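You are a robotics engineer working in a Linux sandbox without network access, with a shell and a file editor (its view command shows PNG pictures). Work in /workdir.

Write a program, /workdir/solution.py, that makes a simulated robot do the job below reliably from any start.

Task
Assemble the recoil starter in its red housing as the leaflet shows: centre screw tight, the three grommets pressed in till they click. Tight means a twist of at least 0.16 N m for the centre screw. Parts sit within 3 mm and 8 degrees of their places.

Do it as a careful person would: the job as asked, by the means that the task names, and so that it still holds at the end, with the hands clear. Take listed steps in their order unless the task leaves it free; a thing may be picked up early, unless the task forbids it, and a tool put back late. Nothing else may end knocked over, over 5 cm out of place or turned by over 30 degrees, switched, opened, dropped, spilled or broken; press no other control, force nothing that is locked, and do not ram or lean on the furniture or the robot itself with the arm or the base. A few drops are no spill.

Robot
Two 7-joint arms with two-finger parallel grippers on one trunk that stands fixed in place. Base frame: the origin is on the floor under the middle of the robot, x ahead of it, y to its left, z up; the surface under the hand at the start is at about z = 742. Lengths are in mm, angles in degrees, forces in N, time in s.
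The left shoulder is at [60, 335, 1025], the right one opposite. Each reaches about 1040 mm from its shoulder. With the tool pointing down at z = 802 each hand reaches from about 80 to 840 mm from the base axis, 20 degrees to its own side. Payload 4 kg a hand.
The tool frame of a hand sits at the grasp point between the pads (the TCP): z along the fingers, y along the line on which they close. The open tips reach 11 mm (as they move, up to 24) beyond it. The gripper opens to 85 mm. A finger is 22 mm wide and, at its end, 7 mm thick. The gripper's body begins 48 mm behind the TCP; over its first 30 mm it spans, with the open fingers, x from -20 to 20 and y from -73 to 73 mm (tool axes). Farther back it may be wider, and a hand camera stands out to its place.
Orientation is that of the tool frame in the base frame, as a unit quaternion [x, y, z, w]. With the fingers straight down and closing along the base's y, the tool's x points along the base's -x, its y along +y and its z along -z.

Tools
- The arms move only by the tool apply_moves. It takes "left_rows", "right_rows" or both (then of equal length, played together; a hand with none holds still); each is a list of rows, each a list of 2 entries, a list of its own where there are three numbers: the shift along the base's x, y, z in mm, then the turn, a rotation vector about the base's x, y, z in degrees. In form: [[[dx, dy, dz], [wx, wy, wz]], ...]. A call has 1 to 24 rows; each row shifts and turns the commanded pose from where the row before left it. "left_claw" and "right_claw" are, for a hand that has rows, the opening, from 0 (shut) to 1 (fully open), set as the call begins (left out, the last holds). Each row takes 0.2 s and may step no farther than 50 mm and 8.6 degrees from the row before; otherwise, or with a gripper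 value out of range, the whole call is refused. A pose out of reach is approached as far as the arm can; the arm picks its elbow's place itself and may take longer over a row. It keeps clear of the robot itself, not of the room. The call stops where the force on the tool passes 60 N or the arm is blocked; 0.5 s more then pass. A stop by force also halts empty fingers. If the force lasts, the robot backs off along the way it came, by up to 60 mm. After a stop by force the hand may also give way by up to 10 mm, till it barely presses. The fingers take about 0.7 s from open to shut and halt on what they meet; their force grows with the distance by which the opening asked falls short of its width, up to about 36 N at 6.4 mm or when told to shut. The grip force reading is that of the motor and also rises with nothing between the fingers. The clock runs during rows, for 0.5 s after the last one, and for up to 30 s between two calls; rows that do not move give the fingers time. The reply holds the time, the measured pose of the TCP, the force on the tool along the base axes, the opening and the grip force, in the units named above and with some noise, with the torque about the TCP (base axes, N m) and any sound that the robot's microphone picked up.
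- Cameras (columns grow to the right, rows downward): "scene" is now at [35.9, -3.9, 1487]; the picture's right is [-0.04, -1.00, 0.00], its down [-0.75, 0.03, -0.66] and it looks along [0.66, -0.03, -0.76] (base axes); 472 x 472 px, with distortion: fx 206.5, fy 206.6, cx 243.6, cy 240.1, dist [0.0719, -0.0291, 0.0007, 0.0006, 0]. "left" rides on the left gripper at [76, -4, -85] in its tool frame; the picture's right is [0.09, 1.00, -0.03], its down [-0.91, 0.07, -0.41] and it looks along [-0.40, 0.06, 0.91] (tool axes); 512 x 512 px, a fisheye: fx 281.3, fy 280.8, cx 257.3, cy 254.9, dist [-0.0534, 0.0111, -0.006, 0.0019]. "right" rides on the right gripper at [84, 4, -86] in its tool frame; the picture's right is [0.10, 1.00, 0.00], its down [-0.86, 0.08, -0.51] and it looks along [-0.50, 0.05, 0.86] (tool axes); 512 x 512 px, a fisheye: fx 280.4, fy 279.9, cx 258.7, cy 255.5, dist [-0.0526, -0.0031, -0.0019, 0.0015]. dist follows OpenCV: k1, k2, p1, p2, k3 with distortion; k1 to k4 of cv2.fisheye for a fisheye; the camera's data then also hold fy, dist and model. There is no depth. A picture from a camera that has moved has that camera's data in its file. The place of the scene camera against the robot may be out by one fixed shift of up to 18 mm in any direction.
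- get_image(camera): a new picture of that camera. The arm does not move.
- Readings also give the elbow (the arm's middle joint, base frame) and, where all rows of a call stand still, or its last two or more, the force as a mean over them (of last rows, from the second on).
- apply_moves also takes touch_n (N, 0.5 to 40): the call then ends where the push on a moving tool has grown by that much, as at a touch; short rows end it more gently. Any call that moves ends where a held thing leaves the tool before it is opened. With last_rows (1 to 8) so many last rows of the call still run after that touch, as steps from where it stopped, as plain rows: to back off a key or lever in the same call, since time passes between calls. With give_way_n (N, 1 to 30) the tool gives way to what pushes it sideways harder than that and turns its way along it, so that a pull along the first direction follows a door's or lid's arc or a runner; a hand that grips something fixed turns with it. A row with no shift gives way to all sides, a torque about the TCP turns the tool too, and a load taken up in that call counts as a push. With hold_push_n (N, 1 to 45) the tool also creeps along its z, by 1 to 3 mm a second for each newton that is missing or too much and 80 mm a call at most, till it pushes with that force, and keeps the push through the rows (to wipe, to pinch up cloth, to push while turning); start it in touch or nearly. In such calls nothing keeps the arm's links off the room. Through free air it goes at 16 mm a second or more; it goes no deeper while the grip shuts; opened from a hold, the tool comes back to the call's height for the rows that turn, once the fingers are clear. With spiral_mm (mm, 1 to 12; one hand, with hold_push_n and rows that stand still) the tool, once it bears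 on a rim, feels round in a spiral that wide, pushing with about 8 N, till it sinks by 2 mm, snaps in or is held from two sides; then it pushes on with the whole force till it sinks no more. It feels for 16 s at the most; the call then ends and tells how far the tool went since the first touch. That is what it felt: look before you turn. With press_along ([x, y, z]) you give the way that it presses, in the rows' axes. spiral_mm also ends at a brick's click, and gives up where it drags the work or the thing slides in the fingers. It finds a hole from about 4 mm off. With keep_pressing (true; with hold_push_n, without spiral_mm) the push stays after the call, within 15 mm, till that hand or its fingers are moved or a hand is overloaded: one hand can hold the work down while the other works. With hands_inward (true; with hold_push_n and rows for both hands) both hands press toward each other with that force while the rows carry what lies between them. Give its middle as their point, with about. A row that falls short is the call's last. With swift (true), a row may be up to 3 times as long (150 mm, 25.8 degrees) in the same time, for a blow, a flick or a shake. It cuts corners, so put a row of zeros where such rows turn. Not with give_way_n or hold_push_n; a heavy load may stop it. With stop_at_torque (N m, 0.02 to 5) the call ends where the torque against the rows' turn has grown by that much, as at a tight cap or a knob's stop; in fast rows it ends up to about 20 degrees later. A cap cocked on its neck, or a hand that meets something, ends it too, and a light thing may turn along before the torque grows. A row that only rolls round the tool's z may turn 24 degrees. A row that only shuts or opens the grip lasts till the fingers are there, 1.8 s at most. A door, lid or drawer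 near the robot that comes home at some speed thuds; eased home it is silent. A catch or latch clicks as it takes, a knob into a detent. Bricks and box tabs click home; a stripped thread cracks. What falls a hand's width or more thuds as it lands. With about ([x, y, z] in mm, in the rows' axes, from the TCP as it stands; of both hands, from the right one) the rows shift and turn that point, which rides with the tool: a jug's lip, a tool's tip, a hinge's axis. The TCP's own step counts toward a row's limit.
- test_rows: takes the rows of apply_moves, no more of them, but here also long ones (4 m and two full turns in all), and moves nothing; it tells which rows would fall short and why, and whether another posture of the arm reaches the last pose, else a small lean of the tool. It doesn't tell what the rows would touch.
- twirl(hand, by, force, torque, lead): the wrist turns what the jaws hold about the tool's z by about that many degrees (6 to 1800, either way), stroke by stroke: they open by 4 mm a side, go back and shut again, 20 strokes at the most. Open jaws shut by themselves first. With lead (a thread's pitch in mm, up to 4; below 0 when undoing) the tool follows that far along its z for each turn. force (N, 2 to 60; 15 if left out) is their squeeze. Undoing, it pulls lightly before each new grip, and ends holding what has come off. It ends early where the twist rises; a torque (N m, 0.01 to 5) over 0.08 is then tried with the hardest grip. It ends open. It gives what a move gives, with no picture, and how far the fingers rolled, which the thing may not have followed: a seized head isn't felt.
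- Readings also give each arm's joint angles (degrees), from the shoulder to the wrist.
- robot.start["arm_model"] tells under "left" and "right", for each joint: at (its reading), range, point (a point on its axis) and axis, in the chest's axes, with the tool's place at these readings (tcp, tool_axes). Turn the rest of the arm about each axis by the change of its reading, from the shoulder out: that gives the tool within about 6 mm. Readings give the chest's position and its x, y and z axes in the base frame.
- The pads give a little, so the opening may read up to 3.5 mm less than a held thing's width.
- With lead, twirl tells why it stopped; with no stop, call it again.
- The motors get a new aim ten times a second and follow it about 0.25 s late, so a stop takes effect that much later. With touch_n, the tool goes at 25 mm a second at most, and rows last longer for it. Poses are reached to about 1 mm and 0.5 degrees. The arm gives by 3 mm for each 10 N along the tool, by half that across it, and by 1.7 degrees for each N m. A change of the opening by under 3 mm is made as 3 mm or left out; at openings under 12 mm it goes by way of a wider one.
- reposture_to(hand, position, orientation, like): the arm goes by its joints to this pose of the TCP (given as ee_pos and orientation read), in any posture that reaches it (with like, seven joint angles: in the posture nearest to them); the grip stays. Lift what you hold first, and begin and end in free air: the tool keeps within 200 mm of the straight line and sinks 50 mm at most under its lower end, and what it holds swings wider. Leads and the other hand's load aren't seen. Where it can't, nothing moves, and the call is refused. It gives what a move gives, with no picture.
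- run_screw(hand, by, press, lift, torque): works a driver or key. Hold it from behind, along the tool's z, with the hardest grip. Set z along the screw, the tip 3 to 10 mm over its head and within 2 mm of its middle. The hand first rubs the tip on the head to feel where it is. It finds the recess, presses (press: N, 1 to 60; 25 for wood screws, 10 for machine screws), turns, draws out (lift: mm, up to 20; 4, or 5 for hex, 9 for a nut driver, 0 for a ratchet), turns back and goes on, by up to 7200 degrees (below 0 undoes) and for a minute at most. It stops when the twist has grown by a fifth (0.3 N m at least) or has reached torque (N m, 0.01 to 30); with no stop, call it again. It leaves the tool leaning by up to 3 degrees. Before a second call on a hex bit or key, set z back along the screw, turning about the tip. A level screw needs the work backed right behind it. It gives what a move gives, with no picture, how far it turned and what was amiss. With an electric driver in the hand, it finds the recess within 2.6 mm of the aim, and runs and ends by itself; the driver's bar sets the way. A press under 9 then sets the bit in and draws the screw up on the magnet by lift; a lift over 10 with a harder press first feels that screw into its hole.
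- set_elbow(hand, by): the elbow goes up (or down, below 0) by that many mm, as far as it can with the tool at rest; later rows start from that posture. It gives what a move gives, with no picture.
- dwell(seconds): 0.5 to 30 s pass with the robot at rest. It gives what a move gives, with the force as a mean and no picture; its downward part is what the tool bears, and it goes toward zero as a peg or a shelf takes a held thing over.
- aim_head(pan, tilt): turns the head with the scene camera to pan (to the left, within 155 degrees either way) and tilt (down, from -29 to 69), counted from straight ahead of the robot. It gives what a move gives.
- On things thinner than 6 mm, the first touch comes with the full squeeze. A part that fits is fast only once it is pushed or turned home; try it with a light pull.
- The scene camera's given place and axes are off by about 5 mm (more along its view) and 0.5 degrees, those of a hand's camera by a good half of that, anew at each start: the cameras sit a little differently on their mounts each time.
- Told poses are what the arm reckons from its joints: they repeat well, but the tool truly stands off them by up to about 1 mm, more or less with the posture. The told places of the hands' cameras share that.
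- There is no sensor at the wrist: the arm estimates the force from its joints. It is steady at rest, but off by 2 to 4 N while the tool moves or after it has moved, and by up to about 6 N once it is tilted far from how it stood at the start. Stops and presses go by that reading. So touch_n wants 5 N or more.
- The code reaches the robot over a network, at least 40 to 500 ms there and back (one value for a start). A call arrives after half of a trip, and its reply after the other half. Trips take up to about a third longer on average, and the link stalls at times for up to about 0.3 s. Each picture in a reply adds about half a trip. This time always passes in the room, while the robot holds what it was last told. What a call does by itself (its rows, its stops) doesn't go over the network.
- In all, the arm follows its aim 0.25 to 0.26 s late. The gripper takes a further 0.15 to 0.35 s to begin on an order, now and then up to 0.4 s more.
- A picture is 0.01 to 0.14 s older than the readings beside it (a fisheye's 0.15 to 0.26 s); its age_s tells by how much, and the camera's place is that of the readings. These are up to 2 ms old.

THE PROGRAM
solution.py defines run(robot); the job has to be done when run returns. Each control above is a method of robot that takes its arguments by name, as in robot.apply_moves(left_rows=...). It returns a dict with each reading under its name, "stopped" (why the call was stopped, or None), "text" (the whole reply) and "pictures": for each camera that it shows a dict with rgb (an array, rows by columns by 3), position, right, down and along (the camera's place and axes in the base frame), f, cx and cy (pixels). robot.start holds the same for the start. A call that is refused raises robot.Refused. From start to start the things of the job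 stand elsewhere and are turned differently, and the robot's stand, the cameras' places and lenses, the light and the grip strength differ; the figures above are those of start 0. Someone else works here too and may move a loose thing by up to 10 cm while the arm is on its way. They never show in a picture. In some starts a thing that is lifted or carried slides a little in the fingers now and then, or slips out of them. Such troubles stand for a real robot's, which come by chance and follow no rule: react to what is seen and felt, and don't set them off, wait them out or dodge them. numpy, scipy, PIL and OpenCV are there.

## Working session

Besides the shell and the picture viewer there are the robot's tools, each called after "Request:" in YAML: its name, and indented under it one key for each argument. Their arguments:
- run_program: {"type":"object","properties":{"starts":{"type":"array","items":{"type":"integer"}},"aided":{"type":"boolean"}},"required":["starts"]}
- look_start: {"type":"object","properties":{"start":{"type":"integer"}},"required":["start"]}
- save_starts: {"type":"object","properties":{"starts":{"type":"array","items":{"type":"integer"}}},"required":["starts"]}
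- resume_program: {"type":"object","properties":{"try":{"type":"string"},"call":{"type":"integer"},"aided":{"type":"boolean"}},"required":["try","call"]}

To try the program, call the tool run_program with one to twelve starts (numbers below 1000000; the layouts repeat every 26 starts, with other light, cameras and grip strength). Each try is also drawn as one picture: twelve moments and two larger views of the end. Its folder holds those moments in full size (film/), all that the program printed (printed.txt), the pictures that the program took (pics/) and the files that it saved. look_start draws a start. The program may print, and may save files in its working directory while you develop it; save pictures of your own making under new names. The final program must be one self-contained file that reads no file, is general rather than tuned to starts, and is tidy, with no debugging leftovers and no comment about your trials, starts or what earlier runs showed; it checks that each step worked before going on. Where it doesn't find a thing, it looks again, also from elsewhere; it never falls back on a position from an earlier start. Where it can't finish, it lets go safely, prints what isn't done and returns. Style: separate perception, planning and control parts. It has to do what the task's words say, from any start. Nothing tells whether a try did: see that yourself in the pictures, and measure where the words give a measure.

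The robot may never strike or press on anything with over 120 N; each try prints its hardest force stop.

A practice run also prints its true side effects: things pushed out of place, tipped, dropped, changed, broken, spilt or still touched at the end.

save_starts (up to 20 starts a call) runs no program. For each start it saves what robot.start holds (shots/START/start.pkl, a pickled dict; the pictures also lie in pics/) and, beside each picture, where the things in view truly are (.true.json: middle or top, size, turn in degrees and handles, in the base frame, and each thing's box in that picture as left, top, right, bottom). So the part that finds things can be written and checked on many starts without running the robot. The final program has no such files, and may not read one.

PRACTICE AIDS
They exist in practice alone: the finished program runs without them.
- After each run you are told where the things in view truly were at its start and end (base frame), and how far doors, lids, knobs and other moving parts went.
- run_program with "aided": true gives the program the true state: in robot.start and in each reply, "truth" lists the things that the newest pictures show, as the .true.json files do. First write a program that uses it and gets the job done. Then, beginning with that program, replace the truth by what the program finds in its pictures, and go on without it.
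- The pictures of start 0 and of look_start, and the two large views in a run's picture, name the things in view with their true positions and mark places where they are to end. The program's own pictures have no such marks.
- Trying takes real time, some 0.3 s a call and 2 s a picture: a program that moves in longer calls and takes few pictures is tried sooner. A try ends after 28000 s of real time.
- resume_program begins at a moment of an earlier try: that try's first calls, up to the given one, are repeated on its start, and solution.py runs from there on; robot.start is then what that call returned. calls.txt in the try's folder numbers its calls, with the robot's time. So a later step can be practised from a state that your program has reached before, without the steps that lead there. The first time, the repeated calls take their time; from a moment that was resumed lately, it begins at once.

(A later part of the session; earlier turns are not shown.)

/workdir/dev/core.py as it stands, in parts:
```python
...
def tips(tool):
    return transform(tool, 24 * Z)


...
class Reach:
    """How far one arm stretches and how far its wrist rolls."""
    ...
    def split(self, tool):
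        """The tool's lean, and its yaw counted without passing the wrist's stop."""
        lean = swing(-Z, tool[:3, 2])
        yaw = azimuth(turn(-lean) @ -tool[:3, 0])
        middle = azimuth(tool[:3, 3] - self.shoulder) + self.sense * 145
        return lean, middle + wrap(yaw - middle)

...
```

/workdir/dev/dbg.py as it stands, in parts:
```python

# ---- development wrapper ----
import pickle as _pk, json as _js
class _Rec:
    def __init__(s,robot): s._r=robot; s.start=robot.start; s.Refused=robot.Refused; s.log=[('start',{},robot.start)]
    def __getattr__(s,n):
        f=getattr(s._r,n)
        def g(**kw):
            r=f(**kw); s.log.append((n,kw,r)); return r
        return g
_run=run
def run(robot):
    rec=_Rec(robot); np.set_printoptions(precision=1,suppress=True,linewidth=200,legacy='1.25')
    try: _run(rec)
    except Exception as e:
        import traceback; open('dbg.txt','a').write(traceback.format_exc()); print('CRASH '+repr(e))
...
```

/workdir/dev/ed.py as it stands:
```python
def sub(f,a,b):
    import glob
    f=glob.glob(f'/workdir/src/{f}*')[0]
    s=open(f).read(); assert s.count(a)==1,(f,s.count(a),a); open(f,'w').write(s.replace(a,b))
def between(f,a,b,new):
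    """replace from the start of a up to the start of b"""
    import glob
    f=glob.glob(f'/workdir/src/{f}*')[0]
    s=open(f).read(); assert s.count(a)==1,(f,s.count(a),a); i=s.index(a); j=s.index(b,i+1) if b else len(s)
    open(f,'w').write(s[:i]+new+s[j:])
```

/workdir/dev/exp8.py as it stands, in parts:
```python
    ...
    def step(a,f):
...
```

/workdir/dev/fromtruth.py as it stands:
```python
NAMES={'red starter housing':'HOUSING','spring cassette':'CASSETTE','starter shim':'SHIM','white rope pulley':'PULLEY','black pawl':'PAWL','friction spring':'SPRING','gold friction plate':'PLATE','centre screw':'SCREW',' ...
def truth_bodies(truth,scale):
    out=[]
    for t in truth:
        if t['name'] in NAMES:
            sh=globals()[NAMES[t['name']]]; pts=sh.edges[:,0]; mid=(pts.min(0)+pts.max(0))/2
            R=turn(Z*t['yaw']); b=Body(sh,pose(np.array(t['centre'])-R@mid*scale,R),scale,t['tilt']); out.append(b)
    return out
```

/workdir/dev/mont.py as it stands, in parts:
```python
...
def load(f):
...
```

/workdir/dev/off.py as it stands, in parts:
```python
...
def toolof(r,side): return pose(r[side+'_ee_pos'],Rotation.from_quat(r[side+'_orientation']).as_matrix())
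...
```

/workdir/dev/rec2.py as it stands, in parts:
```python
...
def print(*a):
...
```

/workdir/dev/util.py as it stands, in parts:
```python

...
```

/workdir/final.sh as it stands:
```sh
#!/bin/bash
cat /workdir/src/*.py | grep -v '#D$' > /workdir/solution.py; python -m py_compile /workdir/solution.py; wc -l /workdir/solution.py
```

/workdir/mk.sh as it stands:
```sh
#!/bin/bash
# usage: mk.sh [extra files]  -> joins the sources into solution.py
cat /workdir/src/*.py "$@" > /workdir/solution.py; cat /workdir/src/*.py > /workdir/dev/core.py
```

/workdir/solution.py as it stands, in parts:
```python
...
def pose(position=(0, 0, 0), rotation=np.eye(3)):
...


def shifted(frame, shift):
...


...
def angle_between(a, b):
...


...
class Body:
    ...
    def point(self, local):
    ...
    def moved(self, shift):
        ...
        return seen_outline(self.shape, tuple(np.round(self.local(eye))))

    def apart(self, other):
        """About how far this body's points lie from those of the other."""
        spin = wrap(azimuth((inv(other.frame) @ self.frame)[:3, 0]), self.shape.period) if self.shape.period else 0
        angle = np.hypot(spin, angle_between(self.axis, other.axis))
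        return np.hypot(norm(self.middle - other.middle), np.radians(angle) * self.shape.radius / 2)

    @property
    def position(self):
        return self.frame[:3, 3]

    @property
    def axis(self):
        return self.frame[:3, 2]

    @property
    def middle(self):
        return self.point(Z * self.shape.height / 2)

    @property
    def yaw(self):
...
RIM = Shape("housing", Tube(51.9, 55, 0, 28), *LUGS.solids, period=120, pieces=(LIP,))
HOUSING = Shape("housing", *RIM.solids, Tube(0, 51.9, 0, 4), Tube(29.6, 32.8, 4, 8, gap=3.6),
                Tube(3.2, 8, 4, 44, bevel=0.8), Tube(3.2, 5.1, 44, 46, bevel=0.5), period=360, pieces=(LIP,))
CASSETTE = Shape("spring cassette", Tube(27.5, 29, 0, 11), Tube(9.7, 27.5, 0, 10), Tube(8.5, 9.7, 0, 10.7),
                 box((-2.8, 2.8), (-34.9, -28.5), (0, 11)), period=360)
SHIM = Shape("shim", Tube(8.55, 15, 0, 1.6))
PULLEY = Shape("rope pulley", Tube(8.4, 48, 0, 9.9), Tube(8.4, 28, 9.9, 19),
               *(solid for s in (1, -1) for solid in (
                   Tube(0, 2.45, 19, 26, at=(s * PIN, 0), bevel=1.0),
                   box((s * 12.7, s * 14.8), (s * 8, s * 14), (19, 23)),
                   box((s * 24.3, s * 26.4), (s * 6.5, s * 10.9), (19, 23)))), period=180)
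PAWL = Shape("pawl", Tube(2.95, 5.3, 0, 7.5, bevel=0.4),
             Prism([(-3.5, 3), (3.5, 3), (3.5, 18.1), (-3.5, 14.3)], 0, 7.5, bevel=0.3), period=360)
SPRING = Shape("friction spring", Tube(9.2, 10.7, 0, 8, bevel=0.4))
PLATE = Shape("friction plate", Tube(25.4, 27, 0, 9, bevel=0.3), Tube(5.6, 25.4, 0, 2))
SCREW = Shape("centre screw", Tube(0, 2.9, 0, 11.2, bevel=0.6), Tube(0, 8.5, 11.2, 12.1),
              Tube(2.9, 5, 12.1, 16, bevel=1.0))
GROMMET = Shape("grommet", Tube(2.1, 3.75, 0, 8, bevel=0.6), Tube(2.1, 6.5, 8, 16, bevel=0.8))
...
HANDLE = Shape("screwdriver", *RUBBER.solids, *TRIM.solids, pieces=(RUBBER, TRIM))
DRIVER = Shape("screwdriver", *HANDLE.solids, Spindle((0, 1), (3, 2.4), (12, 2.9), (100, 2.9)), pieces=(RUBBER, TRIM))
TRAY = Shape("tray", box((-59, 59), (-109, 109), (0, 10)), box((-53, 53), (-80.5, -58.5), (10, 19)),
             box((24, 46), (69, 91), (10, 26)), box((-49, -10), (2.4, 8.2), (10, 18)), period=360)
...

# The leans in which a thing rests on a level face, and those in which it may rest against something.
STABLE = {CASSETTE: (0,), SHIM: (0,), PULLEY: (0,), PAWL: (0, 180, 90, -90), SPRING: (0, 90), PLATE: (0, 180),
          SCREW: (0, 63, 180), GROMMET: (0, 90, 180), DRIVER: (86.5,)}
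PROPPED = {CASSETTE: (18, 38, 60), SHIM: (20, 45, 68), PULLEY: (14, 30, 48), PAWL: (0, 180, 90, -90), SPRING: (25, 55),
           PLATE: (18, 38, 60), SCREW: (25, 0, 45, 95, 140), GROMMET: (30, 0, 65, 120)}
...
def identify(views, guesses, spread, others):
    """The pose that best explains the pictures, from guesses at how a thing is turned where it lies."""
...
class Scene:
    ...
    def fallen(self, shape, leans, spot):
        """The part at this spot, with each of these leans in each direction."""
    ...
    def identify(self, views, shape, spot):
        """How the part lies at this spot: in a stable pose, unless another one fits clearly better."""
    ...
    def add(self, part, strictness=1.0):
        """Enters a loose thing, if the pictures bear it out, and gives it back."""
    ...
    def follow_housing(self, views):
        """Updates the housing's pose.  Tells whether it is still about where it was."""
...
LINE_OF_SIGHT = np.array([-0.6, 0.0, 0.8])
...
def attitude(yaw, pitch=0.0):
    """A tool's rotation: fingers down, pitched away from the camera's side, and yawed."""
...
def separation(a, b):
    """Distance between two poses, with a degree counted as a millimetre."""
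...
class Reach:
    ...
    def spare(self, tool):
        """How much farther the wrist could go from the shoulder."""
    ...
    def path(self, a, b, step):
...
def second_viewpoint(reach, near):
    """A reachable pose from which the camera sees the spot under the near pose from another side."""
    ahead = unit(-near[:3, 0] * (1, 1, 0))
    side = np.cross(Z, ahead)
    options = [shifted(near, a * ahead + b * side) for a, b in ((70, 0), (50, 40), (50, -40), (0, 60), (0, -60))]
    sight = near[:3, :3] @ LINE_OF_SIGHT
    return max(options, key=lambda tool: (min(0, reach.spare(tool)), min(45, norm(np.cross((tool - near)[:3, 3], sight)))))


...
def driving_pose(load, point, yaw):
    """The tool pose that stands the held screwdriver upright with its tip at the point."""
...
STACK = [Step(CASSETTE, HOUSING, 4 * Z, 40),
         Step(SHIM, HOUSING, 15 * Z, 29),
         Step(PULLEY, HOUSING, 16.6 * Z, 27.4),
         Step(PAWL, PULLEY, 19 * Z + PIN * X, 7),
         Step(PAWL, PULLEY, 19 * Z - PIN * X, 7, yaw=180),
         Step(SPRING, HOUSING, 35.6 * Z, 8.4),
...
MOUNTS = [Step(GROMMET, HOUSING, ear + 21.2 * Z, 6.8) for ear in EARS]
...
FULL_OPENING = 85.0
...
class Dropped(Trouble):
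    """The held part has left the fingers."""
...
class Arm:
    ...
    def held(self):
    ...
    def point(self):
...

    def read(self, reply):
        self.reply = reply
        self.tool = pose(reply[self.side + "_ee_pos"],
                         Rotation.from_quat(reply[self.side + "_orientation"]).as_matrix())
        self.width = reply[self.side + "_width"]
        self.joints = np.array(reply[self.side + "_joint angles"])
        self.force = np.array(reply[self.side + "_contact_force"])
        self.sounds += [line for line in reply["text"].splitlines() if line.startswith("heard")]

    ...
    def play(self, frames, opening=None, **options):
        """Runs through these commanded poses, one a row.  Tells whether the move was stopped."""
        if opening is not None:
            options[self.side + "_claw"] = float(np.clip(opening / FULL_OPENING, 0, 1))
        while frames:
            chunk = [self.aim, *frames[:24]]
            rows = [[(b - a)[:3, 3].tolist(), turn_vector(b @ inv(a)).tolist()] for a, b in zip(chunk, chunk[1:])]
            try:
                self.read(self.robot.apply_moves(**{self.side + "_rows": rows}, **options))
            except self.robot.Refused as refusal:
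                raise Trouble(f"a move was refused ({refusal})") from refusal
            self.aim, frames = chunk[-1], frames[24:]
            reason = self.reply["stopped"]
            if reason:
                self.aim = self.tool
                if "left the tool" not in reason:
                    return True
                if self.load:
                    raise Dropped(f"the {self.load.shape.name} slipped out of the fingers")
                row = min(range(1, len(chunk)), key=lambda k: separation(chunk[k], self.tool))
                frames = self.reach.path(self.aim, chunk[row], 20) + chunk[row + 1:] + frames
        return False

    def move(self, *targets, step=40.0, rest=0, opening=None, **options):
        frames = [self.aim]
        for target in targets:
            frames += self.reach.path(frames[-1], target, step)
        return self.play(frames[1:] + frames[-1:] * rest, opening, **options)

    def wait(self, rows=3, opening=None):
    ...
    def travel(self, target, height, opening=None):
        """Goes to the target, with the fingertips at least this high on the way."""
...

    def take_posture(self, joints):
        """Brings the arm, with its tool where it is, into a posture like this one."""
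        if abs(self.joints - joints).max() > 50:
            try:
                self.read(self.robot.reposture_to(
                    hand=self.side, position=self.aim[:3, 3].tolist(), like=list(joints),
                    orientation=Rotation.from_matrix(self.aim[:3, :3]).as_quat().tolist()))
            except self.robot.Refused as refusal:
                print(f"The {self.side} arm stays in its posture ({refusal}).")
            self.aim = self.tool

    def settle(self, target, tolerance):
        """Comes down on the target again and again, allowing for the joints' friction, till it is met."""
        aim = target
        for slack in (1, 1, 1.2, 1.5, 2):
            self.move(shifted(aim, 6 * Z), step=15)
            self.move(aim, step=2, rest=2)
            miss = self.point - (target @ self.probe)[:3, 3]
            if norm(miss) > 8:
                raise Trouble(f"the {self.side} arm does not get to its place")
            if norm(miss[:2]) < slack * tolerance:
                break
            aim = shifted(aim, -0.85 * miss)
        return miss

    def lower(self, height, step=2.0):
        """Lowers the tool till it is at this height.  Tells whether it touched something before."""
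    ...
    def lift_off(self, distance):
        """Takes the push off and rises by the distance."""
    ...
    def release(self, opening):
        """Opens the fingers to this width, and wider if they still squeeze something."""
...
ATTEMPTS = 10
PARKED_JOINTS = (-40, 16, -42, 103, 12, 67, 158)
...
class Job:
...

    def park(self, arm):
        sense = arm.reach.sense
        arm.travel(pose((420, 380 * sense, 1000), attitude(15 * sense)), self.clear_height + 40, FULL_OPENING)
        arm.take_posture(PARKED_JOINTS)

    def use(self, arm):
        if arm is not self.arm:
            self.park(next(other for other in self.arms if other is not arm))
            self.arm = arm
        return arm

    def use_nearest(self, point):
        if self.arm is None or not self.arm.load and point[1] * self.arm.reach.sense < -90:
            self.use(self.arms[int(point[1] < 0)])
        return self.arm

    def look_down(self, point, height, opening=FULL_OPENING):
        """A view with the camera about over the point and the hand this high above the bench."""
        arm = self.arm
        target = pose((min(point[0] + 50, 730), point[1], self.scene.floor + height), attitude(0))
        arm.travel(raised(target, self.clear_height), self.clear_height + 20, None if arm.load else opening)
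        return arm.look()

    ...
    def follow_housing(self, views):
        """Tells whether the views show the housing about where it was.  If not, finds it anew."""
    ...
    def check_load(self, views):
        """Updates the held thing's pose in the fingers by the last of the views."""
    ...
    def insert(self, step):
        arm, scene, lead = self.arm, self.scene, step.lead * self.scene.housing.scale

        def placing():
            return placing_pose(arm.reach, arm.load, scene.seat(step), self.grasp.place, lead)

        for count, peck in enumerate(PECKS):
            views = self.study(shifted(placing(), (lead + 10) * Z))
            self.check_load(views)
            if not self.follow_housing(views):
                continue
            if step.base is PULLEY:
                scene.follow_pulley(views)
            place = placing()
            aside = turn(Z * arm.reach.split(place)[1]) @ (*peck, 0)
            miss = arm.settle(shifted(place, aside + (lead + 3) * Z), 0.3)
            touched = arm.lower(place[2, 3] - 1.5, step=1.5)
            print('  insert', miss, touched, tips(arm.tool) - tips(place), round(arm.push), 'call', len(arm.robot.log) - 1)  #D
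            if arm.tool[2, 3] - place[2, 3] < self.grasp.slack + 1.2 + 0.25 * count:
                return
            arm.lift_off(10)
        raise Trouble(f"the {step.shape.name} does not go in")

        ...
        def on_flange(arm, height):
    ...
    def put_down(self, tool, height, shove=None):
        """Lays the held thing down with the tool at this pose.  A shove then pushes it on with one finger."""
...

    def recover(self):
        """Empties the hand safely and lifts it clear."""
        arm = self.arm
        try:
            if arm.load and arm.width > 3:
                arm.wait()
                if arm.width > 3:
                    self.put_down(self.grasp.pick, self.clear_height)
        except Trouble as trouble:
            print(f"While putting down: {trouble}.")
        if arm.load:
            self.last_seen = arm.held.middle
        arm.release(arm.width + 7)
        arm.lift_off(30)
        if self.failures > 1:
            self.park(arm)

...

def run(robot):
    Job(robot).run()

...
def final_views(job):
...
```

```bash
cd /workdir && cat > /tmp/q.py <<'EOF'
from off import *
log=pickle.load(open('/workdir/runs/042_start30/log.pkl','rb'))
R=Reach(log[0][2],'left')
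print(np.array(log[0][2]['arm_model']['left']['range'])[:,1])
for i in list(range(206,224))+list(range(250,260)):
    n,kw,r=log[i]
    if 'left_ee_pos' in r and n!='get_image':
        t=toolof(r,'left'); print(i,n[:6],tips(t).round(),np.hstack(R.split(t)).round()[[0,1,3]],np.round(r['left_joint angles']),str(r['stopped'])[:60], [l[:80] for l in r['text'].split('\n') if 'short' in l or 'reach' in l])
EOF
./py /tmp/q.py; grep -n "cannot be gripped" -B8 runs/042_start30/dbg.txt | cut -c1-200 | tail -12
```

```text
[175. 126. 175. 145. 175. 117. 175.]
206 apply_ [477.  81. 863.] [ 32. -26.  79.] [  20.   71.  -79.   91.  -93. -118.  176.] None ['left hand out of reach, approached as far as the arm can: row 1 (row 1: joint 6,']
208 apply_ [482.  85. 863.] [ 32. -24.  82.] [  19.   71.  -79.   90.  -94. -117.  175.] None ['left hand out of reach, approached as far as the arm can: row 2 (row 2: joint 6,']
210 apply_ [425.  44. 816.] [ 32. -24.  82.] [  31.   67.  -63.   90. -104. -104.  168.] None []
212 apply_ [421.  43. 803.] [26. -4. 84.] [  19.   82.  -90.   81.  -99. -117.  175.] None []
213 apply_ [421.  43. 802.] [26. -4. 84.] [  19.   82.  -89.   81.  -99. -117.  175.] None []
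214 apply_ [422.  42. 796.] [26. -4. 84.] [  19.   82.  -89.   81.  -98. -117.  175.] None []
215 apply_ [422.  42. 796.] [26. -4. 84.] [  19.   82.  -89.   81.  -98. -117.  175.] None []
216 apply_ [420.  43. 811.] [26. -4. 84.] [  19.   81.  -90.   81. -100. -118.  175.] None ['left hand out of reach, approached as far as the arm can: row 5 (row 5: joint 6,']
217 apply_ [420.  43. 826.] [26. -4. 84.] [  19.   79.  -89.   81. -102. -118.  176.] None []
218 apply_ [419.  44. 836.] [26. -5. 84.] [  19.   78.  -89.   81. -102. -118.  175.] None ['left hand out of reach, approached as far as the arm can: row 1 (row 1: joint 6,']
220 apply_ [416.  35. 845.] [26. -4. 85.] [  20.   76.  -88.   79. -104. -118.  175.] None ['left hand out of reach, approached as far as the arm can: row 2 (row 2: joint 6,']
222 apply_ [355.  76. 845.] [26. -4. 85.] [  18.   66.  -80.   95. -117. -105.  167.] None []
251 apply_ [465.  30. 825.] [-10.  12. 172.] [ 28.  42.   1.  85. -17.  61.  -9.] None []
252 apply_ [471.  15. 825.] [-12.  15. 224.] [ 33.  46.  12.  80. -29.  68. -54.] None []
254 apply_ [478.  78. 779.] [-12.  15. 224.] [ 26.  48.  12.  86. -29.  61. -44.] None []
256 apply_ [478.  79. 774.] [-27.  30. 227.] [ 14.  59.   7.  74. -37.  79. -38.] None []
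257 apply_ [478.  79. 773.] [-27.  30. 227.] [ 14.  59.   7.  74. -37.  79. -38.] None []
258 apply_ [478.  79. 768.] [-27.  30. 227.] [ 14.  60.   7.  74. -37.  79. -38.] None []
259 apply_ [479.  79. 772.] [-27.  30. 227.] [ 14.  59.   7.  74. -37.  79. -38.] None []
72-  grasp left 17.4 [-23.  30.  44.] [  4. -22.  10.] [-4.1 -0.7  3.9] 9 False
73-  # 212 DIRECT [481.  81. 749.] tilt 60 true (481, 82, 748, -168.0, 63) cost 17 lean 38 23
74-  # ! left arm does not get to its place.
75-== fit 217
76-  stray (577, 102, 750, 63, 0.28, 0.0, 0.67) (594, 193, 750, 26, 0.77, 0.0, 0.0) (471, 154, 742, 42, 0.52, 0.0, 0.01) (481, 82, 748, 63, 0.53, 0.49, 0.79) (481, 82, 748, 63, 0.54, 0.49, 0.79) (539,
77-  confirm [482.3  82.3 746.8] 63 0.39 0.36 0.73
78-  see  screw [476.9  77.4 743.1] 63 30 0.39
79-  see  screw [479.1  74.8 740.5] 65 29 0.35
80:  # ! centre screw cannot be gripped as it lies.
```

```bash
cd /workdir && cat > /tmp/q.py <<'EOF'
import pickle,glob,numpy as np
for f in sorted(glob.glob('/workdir/runs/0[34][0-9]_*/log.pkl')):
    log=pickle.load(open(f,'rb')); o=[];fl=[]
    for i,(n,kw,r) in enumerate(log):
        if n=='apply_moves':
            if 'out of reach' in r['text']: o.append(i)
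            if min(r['left_joint angles'][5],r['right_joint angles'][5])<0: fl.append(i)
    if o or fl: print(f.split('/')[-2],len(log),'oor',len(o),o[:6],'flip',len(fl),fl[:1],fl[-1:], o and [l[54:190] for l in log[o[0]][2]['text'].split('\n') if 'out of reach' in l])
EOF
./py /tmp/q.py
```

```text
030_start10 2020 oor 1 [870] flip 30 [1037] [1110] ['can: row 1 (row 1: joint 6, 7 at its end (1 is at the shoulder); short by 12.0 mm and 0.0 degrees)']
030_start12 1249 oor 3 [504, 529, 554] flip 105 [134] [1248] ['can: row 10 (row 10: the arm would meet the other arm; short by 15.0 mm and 6.0 degrees)']
030_start29 1414 oor 1 [926] flip 47 [396] [1366] ['an: row 6 (row 6: joint 7 at its end (1 is at the shoulder); short by 4.0 mm and 0.0 degrees)']
030_start8 1084 oor 1 [819] flip 20 [446] [498] ['can: row 9 (row 9: joint 4 at its end (1 is at the shoulder); short by 7.0 mm and 5.0 degrees)']
034_start38 233 oor 30 [9, 21, 23, 29, 31, 43] flip 0 [] [] ['can: row 12 (row 12: joint 7 at its end (1 is at the shoulder); short by 33.0 mm and 0.0 degrees)']
035_start38 1260 oor 0 [] flip 45 [532] [1198] []
035_start7 1292 oor 0 [] flip 11 [863] [875] []
036_start36 2077 oor 0 [] flip 1 [337] [337] []
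036_start5 862 oor 2 [775, 844] flip 16 [775] [853] ['an: row 20 (row 20: joint 4 at its end (1 is at the shoulder); short by 8.0 mm and 6.0 degrees)']
036_start6 831 oor 0 [] flip 1 [548] [548] []
039_start28 1192 oor 2 [1113, 1169] flip 7 [707] [714] ['an: row 9 (row 9: joint 7 at its end (1 is at the shoulder); short by 16.0 mm and 0.0 degrees)']
039_start61 1125 oor 0 [] flip 7 [694] [701] []
042_start27 382 oor 1 [365] flip 9 [61] [70] ['an: row 8 (row 8: joint 7 at its end (1 is at the shoulder); short by 4.0 mm and 0.0 degrees)']
042_start30 407 oor 14 [188, 189, 196, 198, 200, 202] flip 45 [176] [237] ['an: row 23 (row 23: joint 6, 7 at its end (1 is at the shoulder); short by 1.0 mm and 7.0 degrees)']
```

```bash
cd /workdir && cat > /tmp/e1.py <<'EOF'
from ed import *
between('40','''            self.aim, frames = chunk[-1], frames[24:]
''','    def move(','''            self.aim, frames = chunk[-1], frames[24:]
            reason = self.reply["stopped"]
            if reason or "out of reach" in self.reply["text"]:
                self.aim = self.tool
                if reason and "left the tool" not in reason:
                    return True
                if reason and self.load:
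                    raise Dropped(f"the {self.load.shape.name} slipped out of the fingers")
                if reason:
                    frames = chunk[np.argmin([separation(frame, self.tool) for frame in chunk]):] + frames
                frames = frames and self.reach.path(self.aim, frames[0], 20) + frames[1:]
        return False

''')
sub('40','''    def read(self, reply):''','''    @property
    def tangled(self):
        """Whether the wrist has turned through to where it is bent backward."""
        return self.joints[5] < -40

    def read(self, reply):''')
between('40','    def take_posture(','    def settle(','''    def take_posture(self, target, joints):
        """Brings the arm, with its tool at the target, into a posture like this one."""
        if abs(self.joints - joints).max() > 50:
            try:
                self.read(self.robot.reposture_to(
                    hand=self.side, position=target[:3, 3].tolist(), like=list(joints),
                    orientation=Rotation.from_matrix(target[:3, :3]).as_quat().tolist()))
            except self.robot.Refused as refusal:
                print(f"The {self.side} arm stays in its posture ({refusal}).")
            self.aim = self.tool

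''')
between('50','    def park(','    def look_down(','''    def park(self, arm):
        aside = pose((420, 380 * arm.reach.sense, 1000), attitude(15 * arm.reach.sense))
        arm.travel(aside, self.clear_height + 40, None if arm.load else FULL_OPENING)
        arm.take_posture(aside, PARKED_JOINTS)

    def use(self, arm):
        """Readies an arm for work, with the other one out of its way."""
        if arm is not self.arm:
            self.park(next(other for other in self.arms if other is not arm))
            self.arm = arm
        if arm.tangled:
            self.park(arm)
        return arm

    def use_nearest(self, point):
        change = self.arm is None or not self.arm.load and point[1] * self.arm.reach.sense < -90
        return self.use(self.arms[int(point[1] < 0)] if change else self.arm)

''')
sub('50','''            self.check_load(views)
            if not self.follow_housing(views):
                continue
            if step.base''','''            self.check_load(views)
            if arm.tangled or not self.follow_housing(views):
                self.use(arm)
                continue
            if step.base''')
EOF
./py /tmp/e1.py; ./final.sh; awk 'length>120{print FILENAME":"FNR": "length}' solution.py | tr '\n' ' '; python -m pyflakes solution.py 2>&1 | head; awk 'length>120' solution.py
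```

```text
2320 /workdir/solution.py
solution.py:694: 121 solution.py:936: 123 solution.py:1472: 123 solution.py:2101: 129 solution.py:2178: 123 solution.py:2311: 127 
python3.13: No module named pyflakes
LEAST_SUPPORT = {HANDLE: 0.4, DRIVER: 0.4, RIM: 0.5, HOUSING: 0.45, TRAY: 0.55, CASSETTE: 0.45, PULLEY: 0.4, PLATE: 0.55,
        propped = identify(views, [guess.moved(spot - guess.middle) for guess in self.fallen(shape, PROPPED[shape], spot)],
    return max(options, key=lambda tool: (min(0, reach.spare(tool)), min(45, norm(np.cross((tool - near)[:3, 3], sight)))))
        arm = self.use(min(self.arms, key=lambda arm: (round(angle_between(-Z, on_flange(arm, 7)[:3, 2])), arm is not self.arm)))
            arm.travel(driving_pose(arm.load, head + 25 * Z, yaw), 0 if views or arm.held.tilt < 15 else self.clear_height)
            tasks += [(f"fit grommet {number}", self.fit_part, step), (f"press grommet {number} in", self.press_grommet, step)]
```

```bash
cd /workdir && cat > /tmp/e1.py <<'EOF'
from ed import *
between('25','LEAST_SUPPORT = {','\n# The leans','''LEAST_SUPPORT = {HANDLE: 0.4, DRIVER: 0.4, RIM: 0.5, HOUSING: 0.45, TRAY: 0.55, CASSETTE: 0.45, PULLEY: 0.4,
                 PLATE: 0.55, GROMMET: 0.55, PAWL: 0.42, SHIM: 0.55, SPRING: 0.52, SCREW: 0.48}
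''')
sub('25','''        propped = identify(views, [guess.moved(spot - guess.middle) for guess in self.fallen(shape, PROPPED[shape], spot)],
                           (5, 5, 5, 12, 12, 12), others)
''','''        leaning = [guess.moved(spot - guess.middle) for guess in self.fallen(shape, PROPPED[shape], spot)]
        propped = identify(views, leaning, (5, 5, 5, 12, 12, 12), others)
''')
sub('30','''    options = [shifted(near, a * ahead + b * side) for a, b in ((70, 0), (50, 40), (50, -40), (0, 60), (0, -60))]
    sight = near[:3, :3] @ LINE_OF_SIGHT
    return max(options, key=lambda tool: (min(0, reach.spare(tool)), min(45, norm(np.cross((tool - near)[:3, 3], sight)))))
''','''    shifts = [a * ahead + b * side for a, b in ((70, 0), (50, 40), (50, -40), (0, 60), (0, -60))]
    sight = near[:3, :3] @ LINE_OF_SIGHT

    def merit(shift):
        return min(0, reach.spare(shifted(near, shift))), min(45, norm(np.cross(shift, sight)))

    return shifted(near, max(shifts, key=merit))
''')
sub('50','''        arm = self.use(min(self.arms, key=lambda arm: (round(angle_between(-Z, on_flange(arm, 7)[:3, 2])), arm is not self.arm)))
''','''        def drawback(arm):
            return round(angle_between(-Z, on_flange(arm, 7)[:3, 2])), arm is not self.arm

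        arm = self.use(min(self.arms, key=drawback))
''')
sub('50','''            arm.travel(driving_pose(arm.load, head + 25 * Z, yaw), 0 if views or arm.held.tilt < 15 else self.clear_height)
''','''            upright = views or arm.held.tilt < 15
            arm.travel(driving_pose(arm.load, head + 25 * Z, yaw), 0 if upright else self.clear_height)
''')
between('50','    def recover(','def run(robot)','''    def empty_hand(self):
        """Lays down what the hand still holds, where it was taken from."""
        arm = self.arm
        if arm.load and arm.width > 3:
            arm.wait()
            if arm.width > 3:
                self.put_down(self.grasp.pick, self.clear_height)

    def let_go(self):
        arm = self.arm
        if arm.load:
            self.last_seen = arm.held.middle
        arm.release(arm.width + 7)
        arm.lift_off(30)
        if self.failures > 1:
            self.park(arm)

    def succeeds(self, name, action, *arguments):
        """Tries an action once.  Pictures that leave nothing to work with count as trouble, too."""
        try:
            action(*arguments)
        except (Trouble, ValueError, IndexError) as trouble:
            print(f"Trying to {name}: {trouble}.")
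            if not isinstance(trouble, Trouble): import traceback; print('  BUG', traceback.format_exc())  #D
            self.failures += 4 if isinstance(trouble, Lost) else 1
            return False
        return True

    def attempt(self, name, action, *arguments):
        """Tries an action till it works.  Tells whether it did."""
        self.last_seen, self.failures = None, 0
        while self.failures < ATTEMPTS:
            print('==', name, len(self.arms[0].robot.log) - 1)  #D
            if self.succeeds(name, action, *arguments):
                return True
            self.succeeds("empty the hand", self.empty_hand)
            self.succeeds("let go", self.let_go)
        return False

    def run(self):
        tasks = [("find the parts", self.survey),
                 *((f"fit the {step.shape.name}", self.fit_part, step) for step in STACK),
                 ("run the screw down", self.run_down),
                 ("tighten the screw", self.tighten),
                 ("put the screwdriver back", self.return_driver)]
        for number, step in enumerate(MOUNTS, 1):
            tasks += [(f"fit grommet {number}", self.fit_part, step),
                      (f"press grommet {number} in", self.press_grommet, step)]
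        while tasks and self.attempt(*tasks[0]):
            tasks.pop(0)
        final_views(self)  #D
        for arm in self.arms:
            self.succeeds(f"park the {arm.side} arm", self.park, arm)
        print("Not done: " + ", ".join(task[0] for task in tasks) + "." if tasks else "The starter is assembled.")


''')
EOF
./py /tmp/e1.py; ./final.sh; awk 'length>120' solution.py; cat > dev/unused.py <<'EOF'
import ast,re,collections
s=open('/workdir/solution.py').read(); t=ast.parse(s)
names=set()
for n in ast.walk(t):
    if isinstance(n,(ast.FunctionDef,ast.ClassDef)): names.add(n.name)
    if isinstance(n,ast.Name) and isinstance(n.ctx,ast.Store): names.add(n.id)
    if isinstance(n,ast.Attribute) and isinstance(n.ctx,ast.Store): names.add(n.attr)
    if isinstance(n,ast.alias): names.add(n.asname or n.name)
used={n.id for n in ast.walk(t) if isinstance(n,ast.Name) and isinstance(n.ctx,ast.Load)}|{n.attr for n in ast.walk(t) if isinstance(n,ast.Attribute) and isinstance(n.ctx,ast.Load)}
print('unused',names-used)
for f in ast.walk(t):
    if isinstance(f,ast.FunctionDef):
        st={n.id for n in ast.walk(f) if isinstance(n,ast.Name) and isinstance(n.ctx,ast.Store)}|{a.arg for a in f.args.args}
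        ld={n.id for n in ast.walk(f) if isinstance(n,ast.Name) and isinstance(n.ctx,ast.Load)}
        if st-ld-{'_','self'}: print(f.name,st-ld-{'_','self'})
EOF
python dev/unused.py
```

```text
2336 /workdir/solution.py
unused {'_'}
girth {'height'}
outline {'eye'}
sees {'others'}
tools {'pinch'}
insert {'miss', 'touched'}
```

```bash
cd /workdir && cat > /tmp/e1.py <<'EOF'
from ed import *
sub('50','''            miss = arm.settle(shifted(place, aside + (lead + 3) * Z), 0.3)
            touched = arm.lower(place[2, 3] - 1.5, step=1.5)
            print('  insert', miss, touched, ''','''            arm.settle(shifted(place, aside + (lead + 3) * Z), 0.3)
            arm.lower(place[2, 3] - 1.5, step=1.5)
            print('  insert', ''')
sub('40','''            aim = shifted(aim, -0.85 * miss)
        return miss
''','''            aim = shifted(aim, -0.85 * miss)
''')
EOF
./py /tmp/e1.py; ./mk.sh dev/util.py dev/dbg.py; python -m py_compile solution.py
```

```text
(no output)
```

Request:
run_program:
  starts: [53,55,56,63]

```text
start 53: the program ran to its end; ended at 2290 s after 1008 calls; force stops 0; side effects: none; picture: runs/043_start53/film.png
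truly, at the start (base frame, mm): red starter housing middle [540.0, 53.0, 762.0], turned -114.0 degrees; spring cassette middle [534.0, 364.0, 745.0], turned -40.0 degrees; starter shim middle [590.0, -65.0, 756.0], turned -86.0 degrees; white rope pulley middle [619.0, 250.0, 752.0], turned -99.0 degrees; black pawl middle [681.0, -50.0, 753.0], turned 9.0 degrees; black pawl middle [638.0, -84.0, 753.0], turned -15.0 degrees; friction spring middle [609.0, -111.0, 753.0], turned -121.0 degrees; gold friction plate middle [489.0, 195.0, 744.0], turned -75.0 degrees; centre screw middle [676.0, -101.0, 757.0], turned -84.0 degrees; rubber grommet middle [523.0, -65.0, 758.0], turned -87.0 degrees; rubber grommet middle [509.0, -123.0, 757.0], turned -107.0 degrees; rubber grommet middle [542.0, -141.0, 757.0], turned -82.0 degrees; new filter middle [492.0, 475.0, 764.0], turned -56.0 degrees; scrap tray middle [657.0, 447.0, 755.0], turned -80.0 degrees; cross screwdriver middle [726.0, 45.0, 754.0], turned -74.0 degrees; orange ring nut middle [619.0, -321.0, 750.0], turned -37.0 degrees
truly, at the end (base frame, mm): red starter housing middle [558.0, 35.0, 762.0], turned -158.0 degrees; white rope pulley middle [554.0, 42.0, 768.0], turned -156.0 degrees; black pawl middle [569.0, 55.0, 777.0], turned 26.0 degrees; black pawl middle [539.0, 29.0, 777.0], turned -159.0 degrees; gold friction plate middle [555.0, 42.0, 786.0], turned -94.0 degrees; centre screw middle [555.0, 42.0, 780.0], turned 118.0 degrees; rubber grommet middle [577.0, -14.0, 767.0], turned -52.0 degrees; rubber grommet middle [592.0, 89.0, 767.0], turned -113.0 degrees; rubber grommet middle [495.0, 50.0, 767.0], turned -39.0 degrees; new filter middle [492.0, 475.0, 764.0], turned -56.0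 degrees; iron impeller middle [507.0, -420.0, 753.0], turned -41.0 degrees; cream diffuser middle [496.0, -566.0, 765.0], turned -31.0 degrees; red neck ring middle [598.0, -401.0, 742.0]; orange ring nut middle [619.0, -321.0, 750.0], turned -37.0 degrees; scrap tray middle [657.0, 447.0, 755.0], turned -80.0 degrees; grey hose tail middle [724.0, -323.0, 762.0], turned -121.0 degrees
Trying to fit the centre screw: the centre screw is no longer where it was.
The starter is assembled.

start 55: the program ran to its end; ended at 1412 s after 804 calls; force stops 0; side effects: none; picture: runs/043_start55/film.png
truly, at the start (base frame, mm): red starter housing middle [676.0, 37.0, 770.0], turned -96.0 degrees; spring cassette middle [599.0, 157.0, 754.0], turned -105.0 degrees; starter shim middle [687.0, -84.0, 766.0], turned -94.0 degrees; white rope pulley middle [763.0, 136.0, 761.0], turned -92.0 degrees; black pawl middle [752.0, -87.0, 762.0], turned -11.0 degrees; black pawl middle [726.0, -91.0, 762.0], turned -1.0 degrees; friction spring middle [682.0, -130.0, 762.0], turned -99.0 degrees; gold friction plate middle [767.0, 328.0, 753.0], turned -85.0 degrees; centre screw middle [766.0, -123.0, 766.0], turned -84.0 degrees; rubber grommet middle [608.0, -58.0, 766.0], turned -103.0 degrees; rubber grommet middle [620.0, -100.0, 766.0], turned -96.0 degrees; rubber grommet middle [616.0, -135.0, 766.0], turned -96.0 degrees; orange ring nut middle [625.0, -310.0, 760.0], turned -73.0 degrees; iron impeller middle [523.0, -438.0, 762.0], turned -130.0 degrees; grey hose tail middle [800.0, -371.0, 772.0], turned -115.0 degrees; red neck ring middle [731.0, -434.0, 752.0]
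truly, at the end (base frame, mm): red starter housing middle [681.0, 31.0, 770.0], turned -119.0 degrees; white rope pulley middle [675.0, 34.0, 776.0], turned -118.0 degrees; black pawl middle [671.0, 16.0, 785.0], turned -117.0 degrees; gold friction plate middle [675.0, 34.0, 794.0], turned -63.0 degrees; centre screw middle [675.0, 34.0, 788.0], turned 46.0 degrees; rubber grommet middle [725.0, 6.0, 775.0], turned -104.0 degrees; rubber grommet middle [674.0, 92.0, 775.0], turned -63.0 degrees; rubber grommet middle [625.0, 5.0, 775.0], turned -76.0 degrees; iron impeller middle [523.0, -438.0, 762.0], turned -130.0 degrees; orange ring nut middle [625.0, -310.0, 760.0], turned -73.0 degrees; cream diffuser middle [536.0, -589.0, 775.0], turned -117.0 degrees; red neck ring middle [731.0, -434.0, 752.0]; blue pump casing middle [742.0, -559.0, 783.0], turned -74.0 degrees; grey hose tail middle [800.0, -371.0, 772.0], turned -115.0 degrees
Trying to press grommet 1 in: the grommet has not clicked.
The starter is assembled.

start 56: the program ran to its end; ended at 1284 s after 752 calls; force stops 0; side effects: none; picture: runs/043_start56/film.png
truly, at the start (base frame, mm): red starter housing middle [586.0, 28.0, 766.0], turned -100.0 degrees; spring cassette middle [462.0, 313.0, 748.0], turned -28.0 degrees; starter shim middle [617.0, -71.0, 762.0], turned -92.0 degrees; white rope pulley middle [653.0, 227.0, 756.0], turned -86.0 degrees; black pawl middle [641.0, -104.0, 757.0], turned -17.0 degrees; black pawl middle [677.0, -105.0, 757.0], turned 18.0 degrees; friction spring middle [607.0, -133.0, 757.0], turned -59.0 degrees; gold friction plate middle [499.0, 168.0, 747.0], turned -81.0 degrees; centre screw middle [701.0, -125.0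, 765.0], turned -78.0 degrees; rubber grommet middle [513.0, -62.0, 761.0], turned -97.0 degrees; rubber grommet middle [519.0, -106.0, 761.0], turned -103.0 degrees; rubber grommet middle [529.0, -165.0, 762.0], turned -77.0 degrees; orange ring nut middle [567.0, -335.0, 753.0], turned -49.0 degrees; cross screwdriver middle [746.0, 125.0, 758.0], turned -101.0 degrees; scrap tray middle [695.0, 460.0, 757.0], turned -89.0 degrees; new filter middle [512.0, 580.0, 770.0], turned -69.0 degrees
truly, at the end (base frame, mm): red starter housing middle [593.0, 40.0, 766.0], turned -136.0 degrees; white rope pulley middle [587.0, 46.0, 773.0], turned -133.0 degrees; black pawl middle [578.0, 27.0, 783.0], turned -130.0 degrees; black pawl middle [596.0, 65.0, 783.0], turned 48.0 degrees; gold friction plate middle [587.0, 46.0, 792.0], turned -178.0 degrees; centre screw middle [587.0, 45.0, 785.0], turned 80.0 degrees; rubber grommet middle [525.0, 30.0, 771.0], turned -103.0 degrees; rubber grommet middle [604.0, 107.0, 771.0], turned -109.0 degrees; rubber grommet middle [632.0, 0.0, 771.0], turned -113.0 degrees; orange ring nut middle [567.0, -335.0, 753.0], turned -49.0 degrees; iron impeller middle [522.0, -483.0, 755.0], turned -89.0 degrees; new filter middle [512.0, 580.0, 770.0], turned -69.0 degrees; red neck ring middle [637.0, -446.0, 745.0]; cream diffuser middle [513.0, -628.0, 768.0], turned -64.0 degrees; scrap tray middle [695.0, 460.0, 757.0], turned -89.0 degrees; blue pump casing middle [698.0, -543.0, 776.0], turned -105.0 degrees
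Trying to fit the rope pulley: the fingers missed the rope pulley.
The starter is assembled.

start 63: the program ran to its end; ended at 1419 s after 771 calls; force stops 0; side effects: none; picture: runs/043_start63/film.png
truly, at the start (base frame, mm): red starter housing middle [607.0, 2.0, 766.0], turned -87.0 degrees; spring cassette middle [539.0, 158.0, 748.0], turned -65.0 degrees; starter shim middle [619.0, -122.0, 760.0], turned -88.0 degrees; white rope pulley middle [709.0, 184.0, 756.0], turned -126.0 degrees; black pawl middle [674.0, -90.0, 757.0], turned 16.0 degrees; black pawl middle [649.0, -94.0, 757.0], turned -3.0 degrees; friction spring middle [668.0, -151.0, 757.0], turned -104.0 degrees; gold friction plate middle [582.0, 299.0, 747.0], turned -75.0 degrees; centre screw middle [683.0, -157.0, 761.0], turned -92.0 degrees; rubber grommet middle [526.0, -103.0, 761.0], turned -87.0 degrees; rubber grommet middle [565.0, -132.0, 762.0], turned -74.0 degrees; rubber grommet middle [534.0, -189.0, 762.0], turned -93.0 degrees; orange ring nut middle [579.0, -362.0, 753.0], turned -48.0 degrees; iron impeller middle [487.0, -464.0, 756.0], turned -39.0 degrees; new filter middle [551.0, 433.0, 768.0], turned -89.0 degrees
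truly, at the end (base frame, mm): red starter housing middle [612.0, 3.0, 766.0], turned -123.0 degrees; white rope pulley middle [605.0, 7.0, 773.0], turned -123.0 degrees; black pawl middle [611.0, 26.0, 783.0], turned 60.0 degrees; black pawl middle [600.0, -14.0, 783.0], turned -128.0 degrees; gold friction plate middle [605.0, 7.0, 792.0], turned 168.0 degrees; centre screw middle [605.0, 7.0, 785.0], turned -102.0 degrees; rubber grommet middle [550.0, -22.0, 771.0], turned -95.0 degrees; rubber grommet middle [608.0, 70.0, 771.0], turned -66.0 degrees; rubber grommet middle [658.0, -27.0, 771.0], turned -125.0 degrees; new filter middle [551.0, 433.0, 768.0], turned -89.0 degrees; iron impeller middle [487.0, -464.0, 756.0], turned -39.0 degrees; orange ring nut middle [579.0, -362.0, 753.0], turned -48.0 degrees; cream diffuser middle [502.0, -589.0, 767.0], turned -69.0 degrees; red neck ring middle [624.0, -477.0, 746.0]; scrap tray middle [729.0, 430.0, 758.0], turned -103.0 degrees; blue pump casing middle [700.0, -572.0, 776.0], turned -91.0 degrees
The starter is assembled.
```

```bash
cd /workdir; cat dev/rel.py | head -30; ls runs/043_start63; for r in 53 55 56 63; do echo "## $r"; awk '/== fit the pawl/{f=1} /== fit the friction spring/{f=0} f' runs/043_start$r/dbg.txt | grep "sits\|pulley \|insert\|load" | cut -c1-75 | tr -s ' ' | tr '\n' ';'; echo; done; grep -c BUG runs/043*/dbg.txt
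```

```text
# usage: rel.py RUN name from to : the thing's true middle in the tool frame
import sys
from off import *
log=pickle.load(open(f'/workdir/runs/{sys.argv[1]}/log.pkl','rb')); last=None
np.set_printoptions(precision=1)
for i in range(int(sys.argv[3]),min(len(log),int(sys.argv[4]))):
    n,kw,r=log[i]
    s=kw.get('camera') or kw.get('hand') or ('left' if 'left_rows' in kw else 'right')
    if s+'_ee_pos' not in r: continue
    T=toolof(r,s); ts=[t for t in r.get('truth',[]) if sys.argv[2] in t['name']]
    if not ts: continue
    t=min(ts,key=lambda t:norm(np.array(t['centre'])-T[:3,3]))
    print(i,s[0],round(r['time'],1),'z',round(T[2,3]),transform(inv(T),t['centre']),round(wrap(t['yaw']-azimuth(-T[:3,0]))),t['tilt'],r[s+'_width'],r[s+'_grip_force'],(r['stopped'] or '')[:40])
calls.txt
dbg.txt
film
film.png
log.pkl
pics
printed.txt
solution.py
## 53
 load [ 0.6 -0.2 0. ] [-0.1 -1.4 2. ] 0.75 6.4; load [-0. 0. 0.] [-0.1 -0.3 -0. ] 0.73 6.4; pulley [ 0.1 0.3 16.3] 0.6 0.76; insert [-0. 0.1 6.6] 2 call 139; load [-0. -0.1 -0. ] [-0. 0.1 0.2] 0.7 6.8; pulley [ 0.2 0.3 16.3] 1.7 0.78; insert [-0.1 -0.2 5.9] 1 call 147; load [ 0. 0. -0.] [-0. 0.1 -0.2] 0.74 6.8; pulley [ 0.5 0.2 16.3] 3.4 0.75; insert [ 1.1 -0.7 7.9] 1 call 163; load [-0. -0.1 -0. ] [-0. 0.2 0.1] 0.68 6.8; pulley [ 0.3 0.1 16.3] 4.0 0.79; insert [-0.2 -0.1 1.3] 10 call 172; pulley [-0. 0.5 16.1] 4.6 0.8; pulley [ 0.3 0.4 15.9] 0.1 0.8; sits [ 0.2 -0.6 0.5] 1.0 0.8 0.67; load [ 0.5 -0.1 0. ] [-0. -1.2 0.7] 0.74 6.4; load [-0.1 0.1 0. ] [-0. 0.3 0.8] 0.79 6.4; pulley [ 0.2 -0.2 16.3] 0.5 0.79; insert [-0.1 0.1 1.5] 0 call 206; pulley [-0.2 -0.3 16.4] 1.7 0.8; sits [-0.5 0.4 -0.2] 2.6 0.9 0.7;
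## 55
 load [ 0.7 -0.3 0. ] [ 0. -0.8 -1. ] 0.74 6.3; load [0. 0.1 0. ] [ 0.1 -0.1 1.1] 0.76 6.3; pulley [ 0. 0.3 15.7] -0.0 0.63; insert [0.2 0. 1.1] 7 call 150; pulley [-0. 0.7 15.8] 0.3 0.65; sits [-0.8 -0.8 0.3] 0.3 -0.1 0.67; load [1.1 0.2 0.1] [-0. -1.5 1.7] 0.77 6.3; load [-0. -0.1 0. ] [-0. 0.2 0.4] 0.76 6.3; pulley [-0.3 0.1 15.9] 0.7 0.64; insert [0.7 0.6 1.4] 8 call 187; pulley [-0.6 0.2 15.7] 0.6 0.8; sits [-0.7 0.6 -0.5] 0.7 -1.2 0.68;
## 56
 load [0.1 0.1 0.2] [-0. -3.7 3.4] 0.69 6.6; load [0. 0. 0.] [ 0.1 0.7 -0.1] 0.63 6.6; pulley [ 0. -0.1 17.5] 1.1 0.75; insert [0.3 0.3 3.3] 0 call 168; pulley [-0.3 0.5 17.6] 2.6 0.82; pulley [ 0.2 0.3 17.7] 2.6 0.84; sits [-0.6 -1.3 1.3] 3.3 -2.1 0.64; load [ 0.3 -0.2 0.1] [ 0. -1.3 0.4] 0.69 6.6; load [ 0. -0.1 0. ] [-0. 0.9 -0.4] 0.7 6.6; pulley [ 0.1 -0.2 17.6] 0.6 0.83; insert [0.4 0.3 1.6] 2 call 202; pulley [ 0.3 -0.7 17.5] 2.4 0.79; sits [ 0.5 -0.2 0.5] 0.9 -1.4 0.72;
## 63
 load [ 0.5 0. -0. ] [-0. -3.6 3.5] 0.76 6.8; load [-0. -0. 0.] [-0. 0.7 0.2] 0.68 6.8; pulley [ 0.3 0. 17.5] 1.4 0.53; insert [-0.2 0.2 6.1] -1 call 150; load [ 0. -0.1 0. ] [-0. 0.4 -0.2] 0.68 6.8; pulley [ 0.3 0.3 17.6] 1.4 0.63; insert [0.4 0.6 2.7] 1 call 160; pulley [ 0.2 0.7 17.4] 3.6 0.74; pulley [ 0.2 0. 17.4] 2.7 0.64; sits [-0.7 -1.6 0.9] 0.4 -4.2 0.54; load [ 0.2 -0.1 0. ] [-0. -1.1 0.3] 0.7 6.8; load [-0.1 0. -0. ] [-0. -0.4 2.2] 0.72 6.8; pulley [-0.3 -0.3 17.5] 0.8 0.68; insert [0.5 0.5 1.6] 8 call 194; pulley [-0.2 -0.2 17.6] 1.5 0.77; sits [-0.4 -0.2 -0.1] 2.2 -2.0 0.77;
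runs/043_start53/dbg.txt:0
runs/043_start55/dbg.txt:0
runs/043_start56/dbg.txt:0
runs/043_start63/dbg.txt:0
```

```bash
cd /workdir && awk '/== press grommet 1/{f=1} /== fit grommet 2/{f=0} f' runs/043_start55/dbg.txt | cut -c1-110 | tr -s ' '; awk '/== fit the rope pulley/{f=1} /== fit the pawl/{f=0} f' runs/043_start56/dbg.txt | cut -c1-130 | head -14
```

```text
== press grommet 1 in 597
 housing [-0.2 -0.1 0.3] 0.0 0.81
 over right [ 7. -3. 0. 28.] [0.9 0.5 6.9]
 over left [-20. -0. 0. 21.] [-0.5 0.1 6.8]
 press [2.3 0.1 0.2] [-2. -1. 8.] [0.2, -1.0, 2.2] []
 press [ 2.6 0.3 -0.1] [-3. -2. 12.] [0.6, -1.3, 2.3] []
 press [ 2.2 0.1 -0.5] [-1. -1. 14.] [0.4, -1.2, 2.5] []
 press [ 2.6 0.1 -0.7] [-2. -2. 17.] [-2.0, 1.5, 2.2] []
 press [ 2.9 0.2 -1.2] [-2. -2. 20.] [-1.7, 1.5, 2.7] []
 press [ 3.3 0.3 -1.5] [-2. -2. 23.] [-1.4, 1.6, 3.0] []
 press [ 3.5 0.3 -1.5] [-2. -2. 26.] [-1.2, 1.3, 3.0] []
 press [ 3.7 0.3 -1.5] [-1. -2. 28.] [-1.1, 1.0, 2.7] []
 press [ 3.7 0.3 -1.6] [ 1. -1. 30.] [-0.7, 0.9, 2.9] []
 press [ 3.7 0.4 -1.6] [ 1. -1. 33.] [-0.5, 0.5, 2.6] []
 press [4.6 0.1 0.4] [-1. -1. 3.] [-1.9, 0.2, 1.0] ['stops so far: 1', 'stopped in row 4 (right hand): the a
 press [4.3 0.2 0.1] [-0. -1. 6.] [-1.7, 0.3, 0.7] ['stops so far: 1']
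 press [4.2 0.4 0.1] [ 2. -0. 8.] [-1.4, 0.3, 0.6] ['stops so far: 1']
 press [ 4.1 0.4 -0.1] [ 1. -1. 12.] [-1.5, 0.2, 0.6] ['stops so far: 1']
Trying to press grommet 1 in: the grommet has not clicked.
== press grommet 1 in 639
 housing [ 1.5 -1.5 -0.2] 0.8 0.8
 over right [ 7. -3. 0. 28.] [0.1 0.4 7. ]
 over left [-20. -0. 0. 21.] [-0.7 -0.3 7.2]
 press [ 2.2 -0.1 0.1] [-0. -3. 7.] [-1.8, 1.5, 3.5] ['stops so far: 1']
 press [ 2.1 -0.2 -0. ] [-0. -3. 10.] [-1.4, 1.1, 4.0] ['stops so far: 1']
 press [ 2.5 -0.1 -0.2] [-1. -3. 14.] [-0.9, 1.0, 4.0] ['stops so far: 1']
 press [ 2.4 0.1 -0.5] [-1. -3. 17.] [-1.0, 0.7, 4.3] ['stops so far: 1']
 press [ 2.7 0.3 -0.6] [-2. -3. 19.] [-0.9, 0.6, 4.3] ['stops so far: 1']
 press [ 3.1 0.6 -1.3] [-0. -2. 21.] [-0.9, 0.8, 4.4] ['heard: snap', 'stops so far: 1']
== fit the rope pulley 80
  see pulley [653.6 226.2 741.6] 0 -86 0.36
  grasp left 0.1 [ 0.  0. 54.] [-0. -0. 40.] [-0. -0. 12.] 9 False
  down False [-0.2 -0.   0.6]
  width -57.7
Trying to fit the rope pulley: the fingers missed the rope pulley.
== fit the rope pulley 97
  stray (656, 225, 756, 0, 0.02, 0.0, 0.63) (712, 289, 755, 0, 0.69, 0.69, 0.87) (584, 42, 776, 0, 0.09, 0.0, 0.82) (583, 42, 766,
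  confirm [712.7 288.8 755.5] 0 0.69 0.69 0.96
  see pulley [712.7 288.9 742.1] 0 -84 0.69
  see pulley [712.9 288.9 742.3] 0 -85 0.74
  grasp left 0.0 [-0. -0. 55.] [-0. -0. 40.] [-0. -0. 12.] 9 False
  down False [ 0.   0.2 -0.3]
  width -0.4
```

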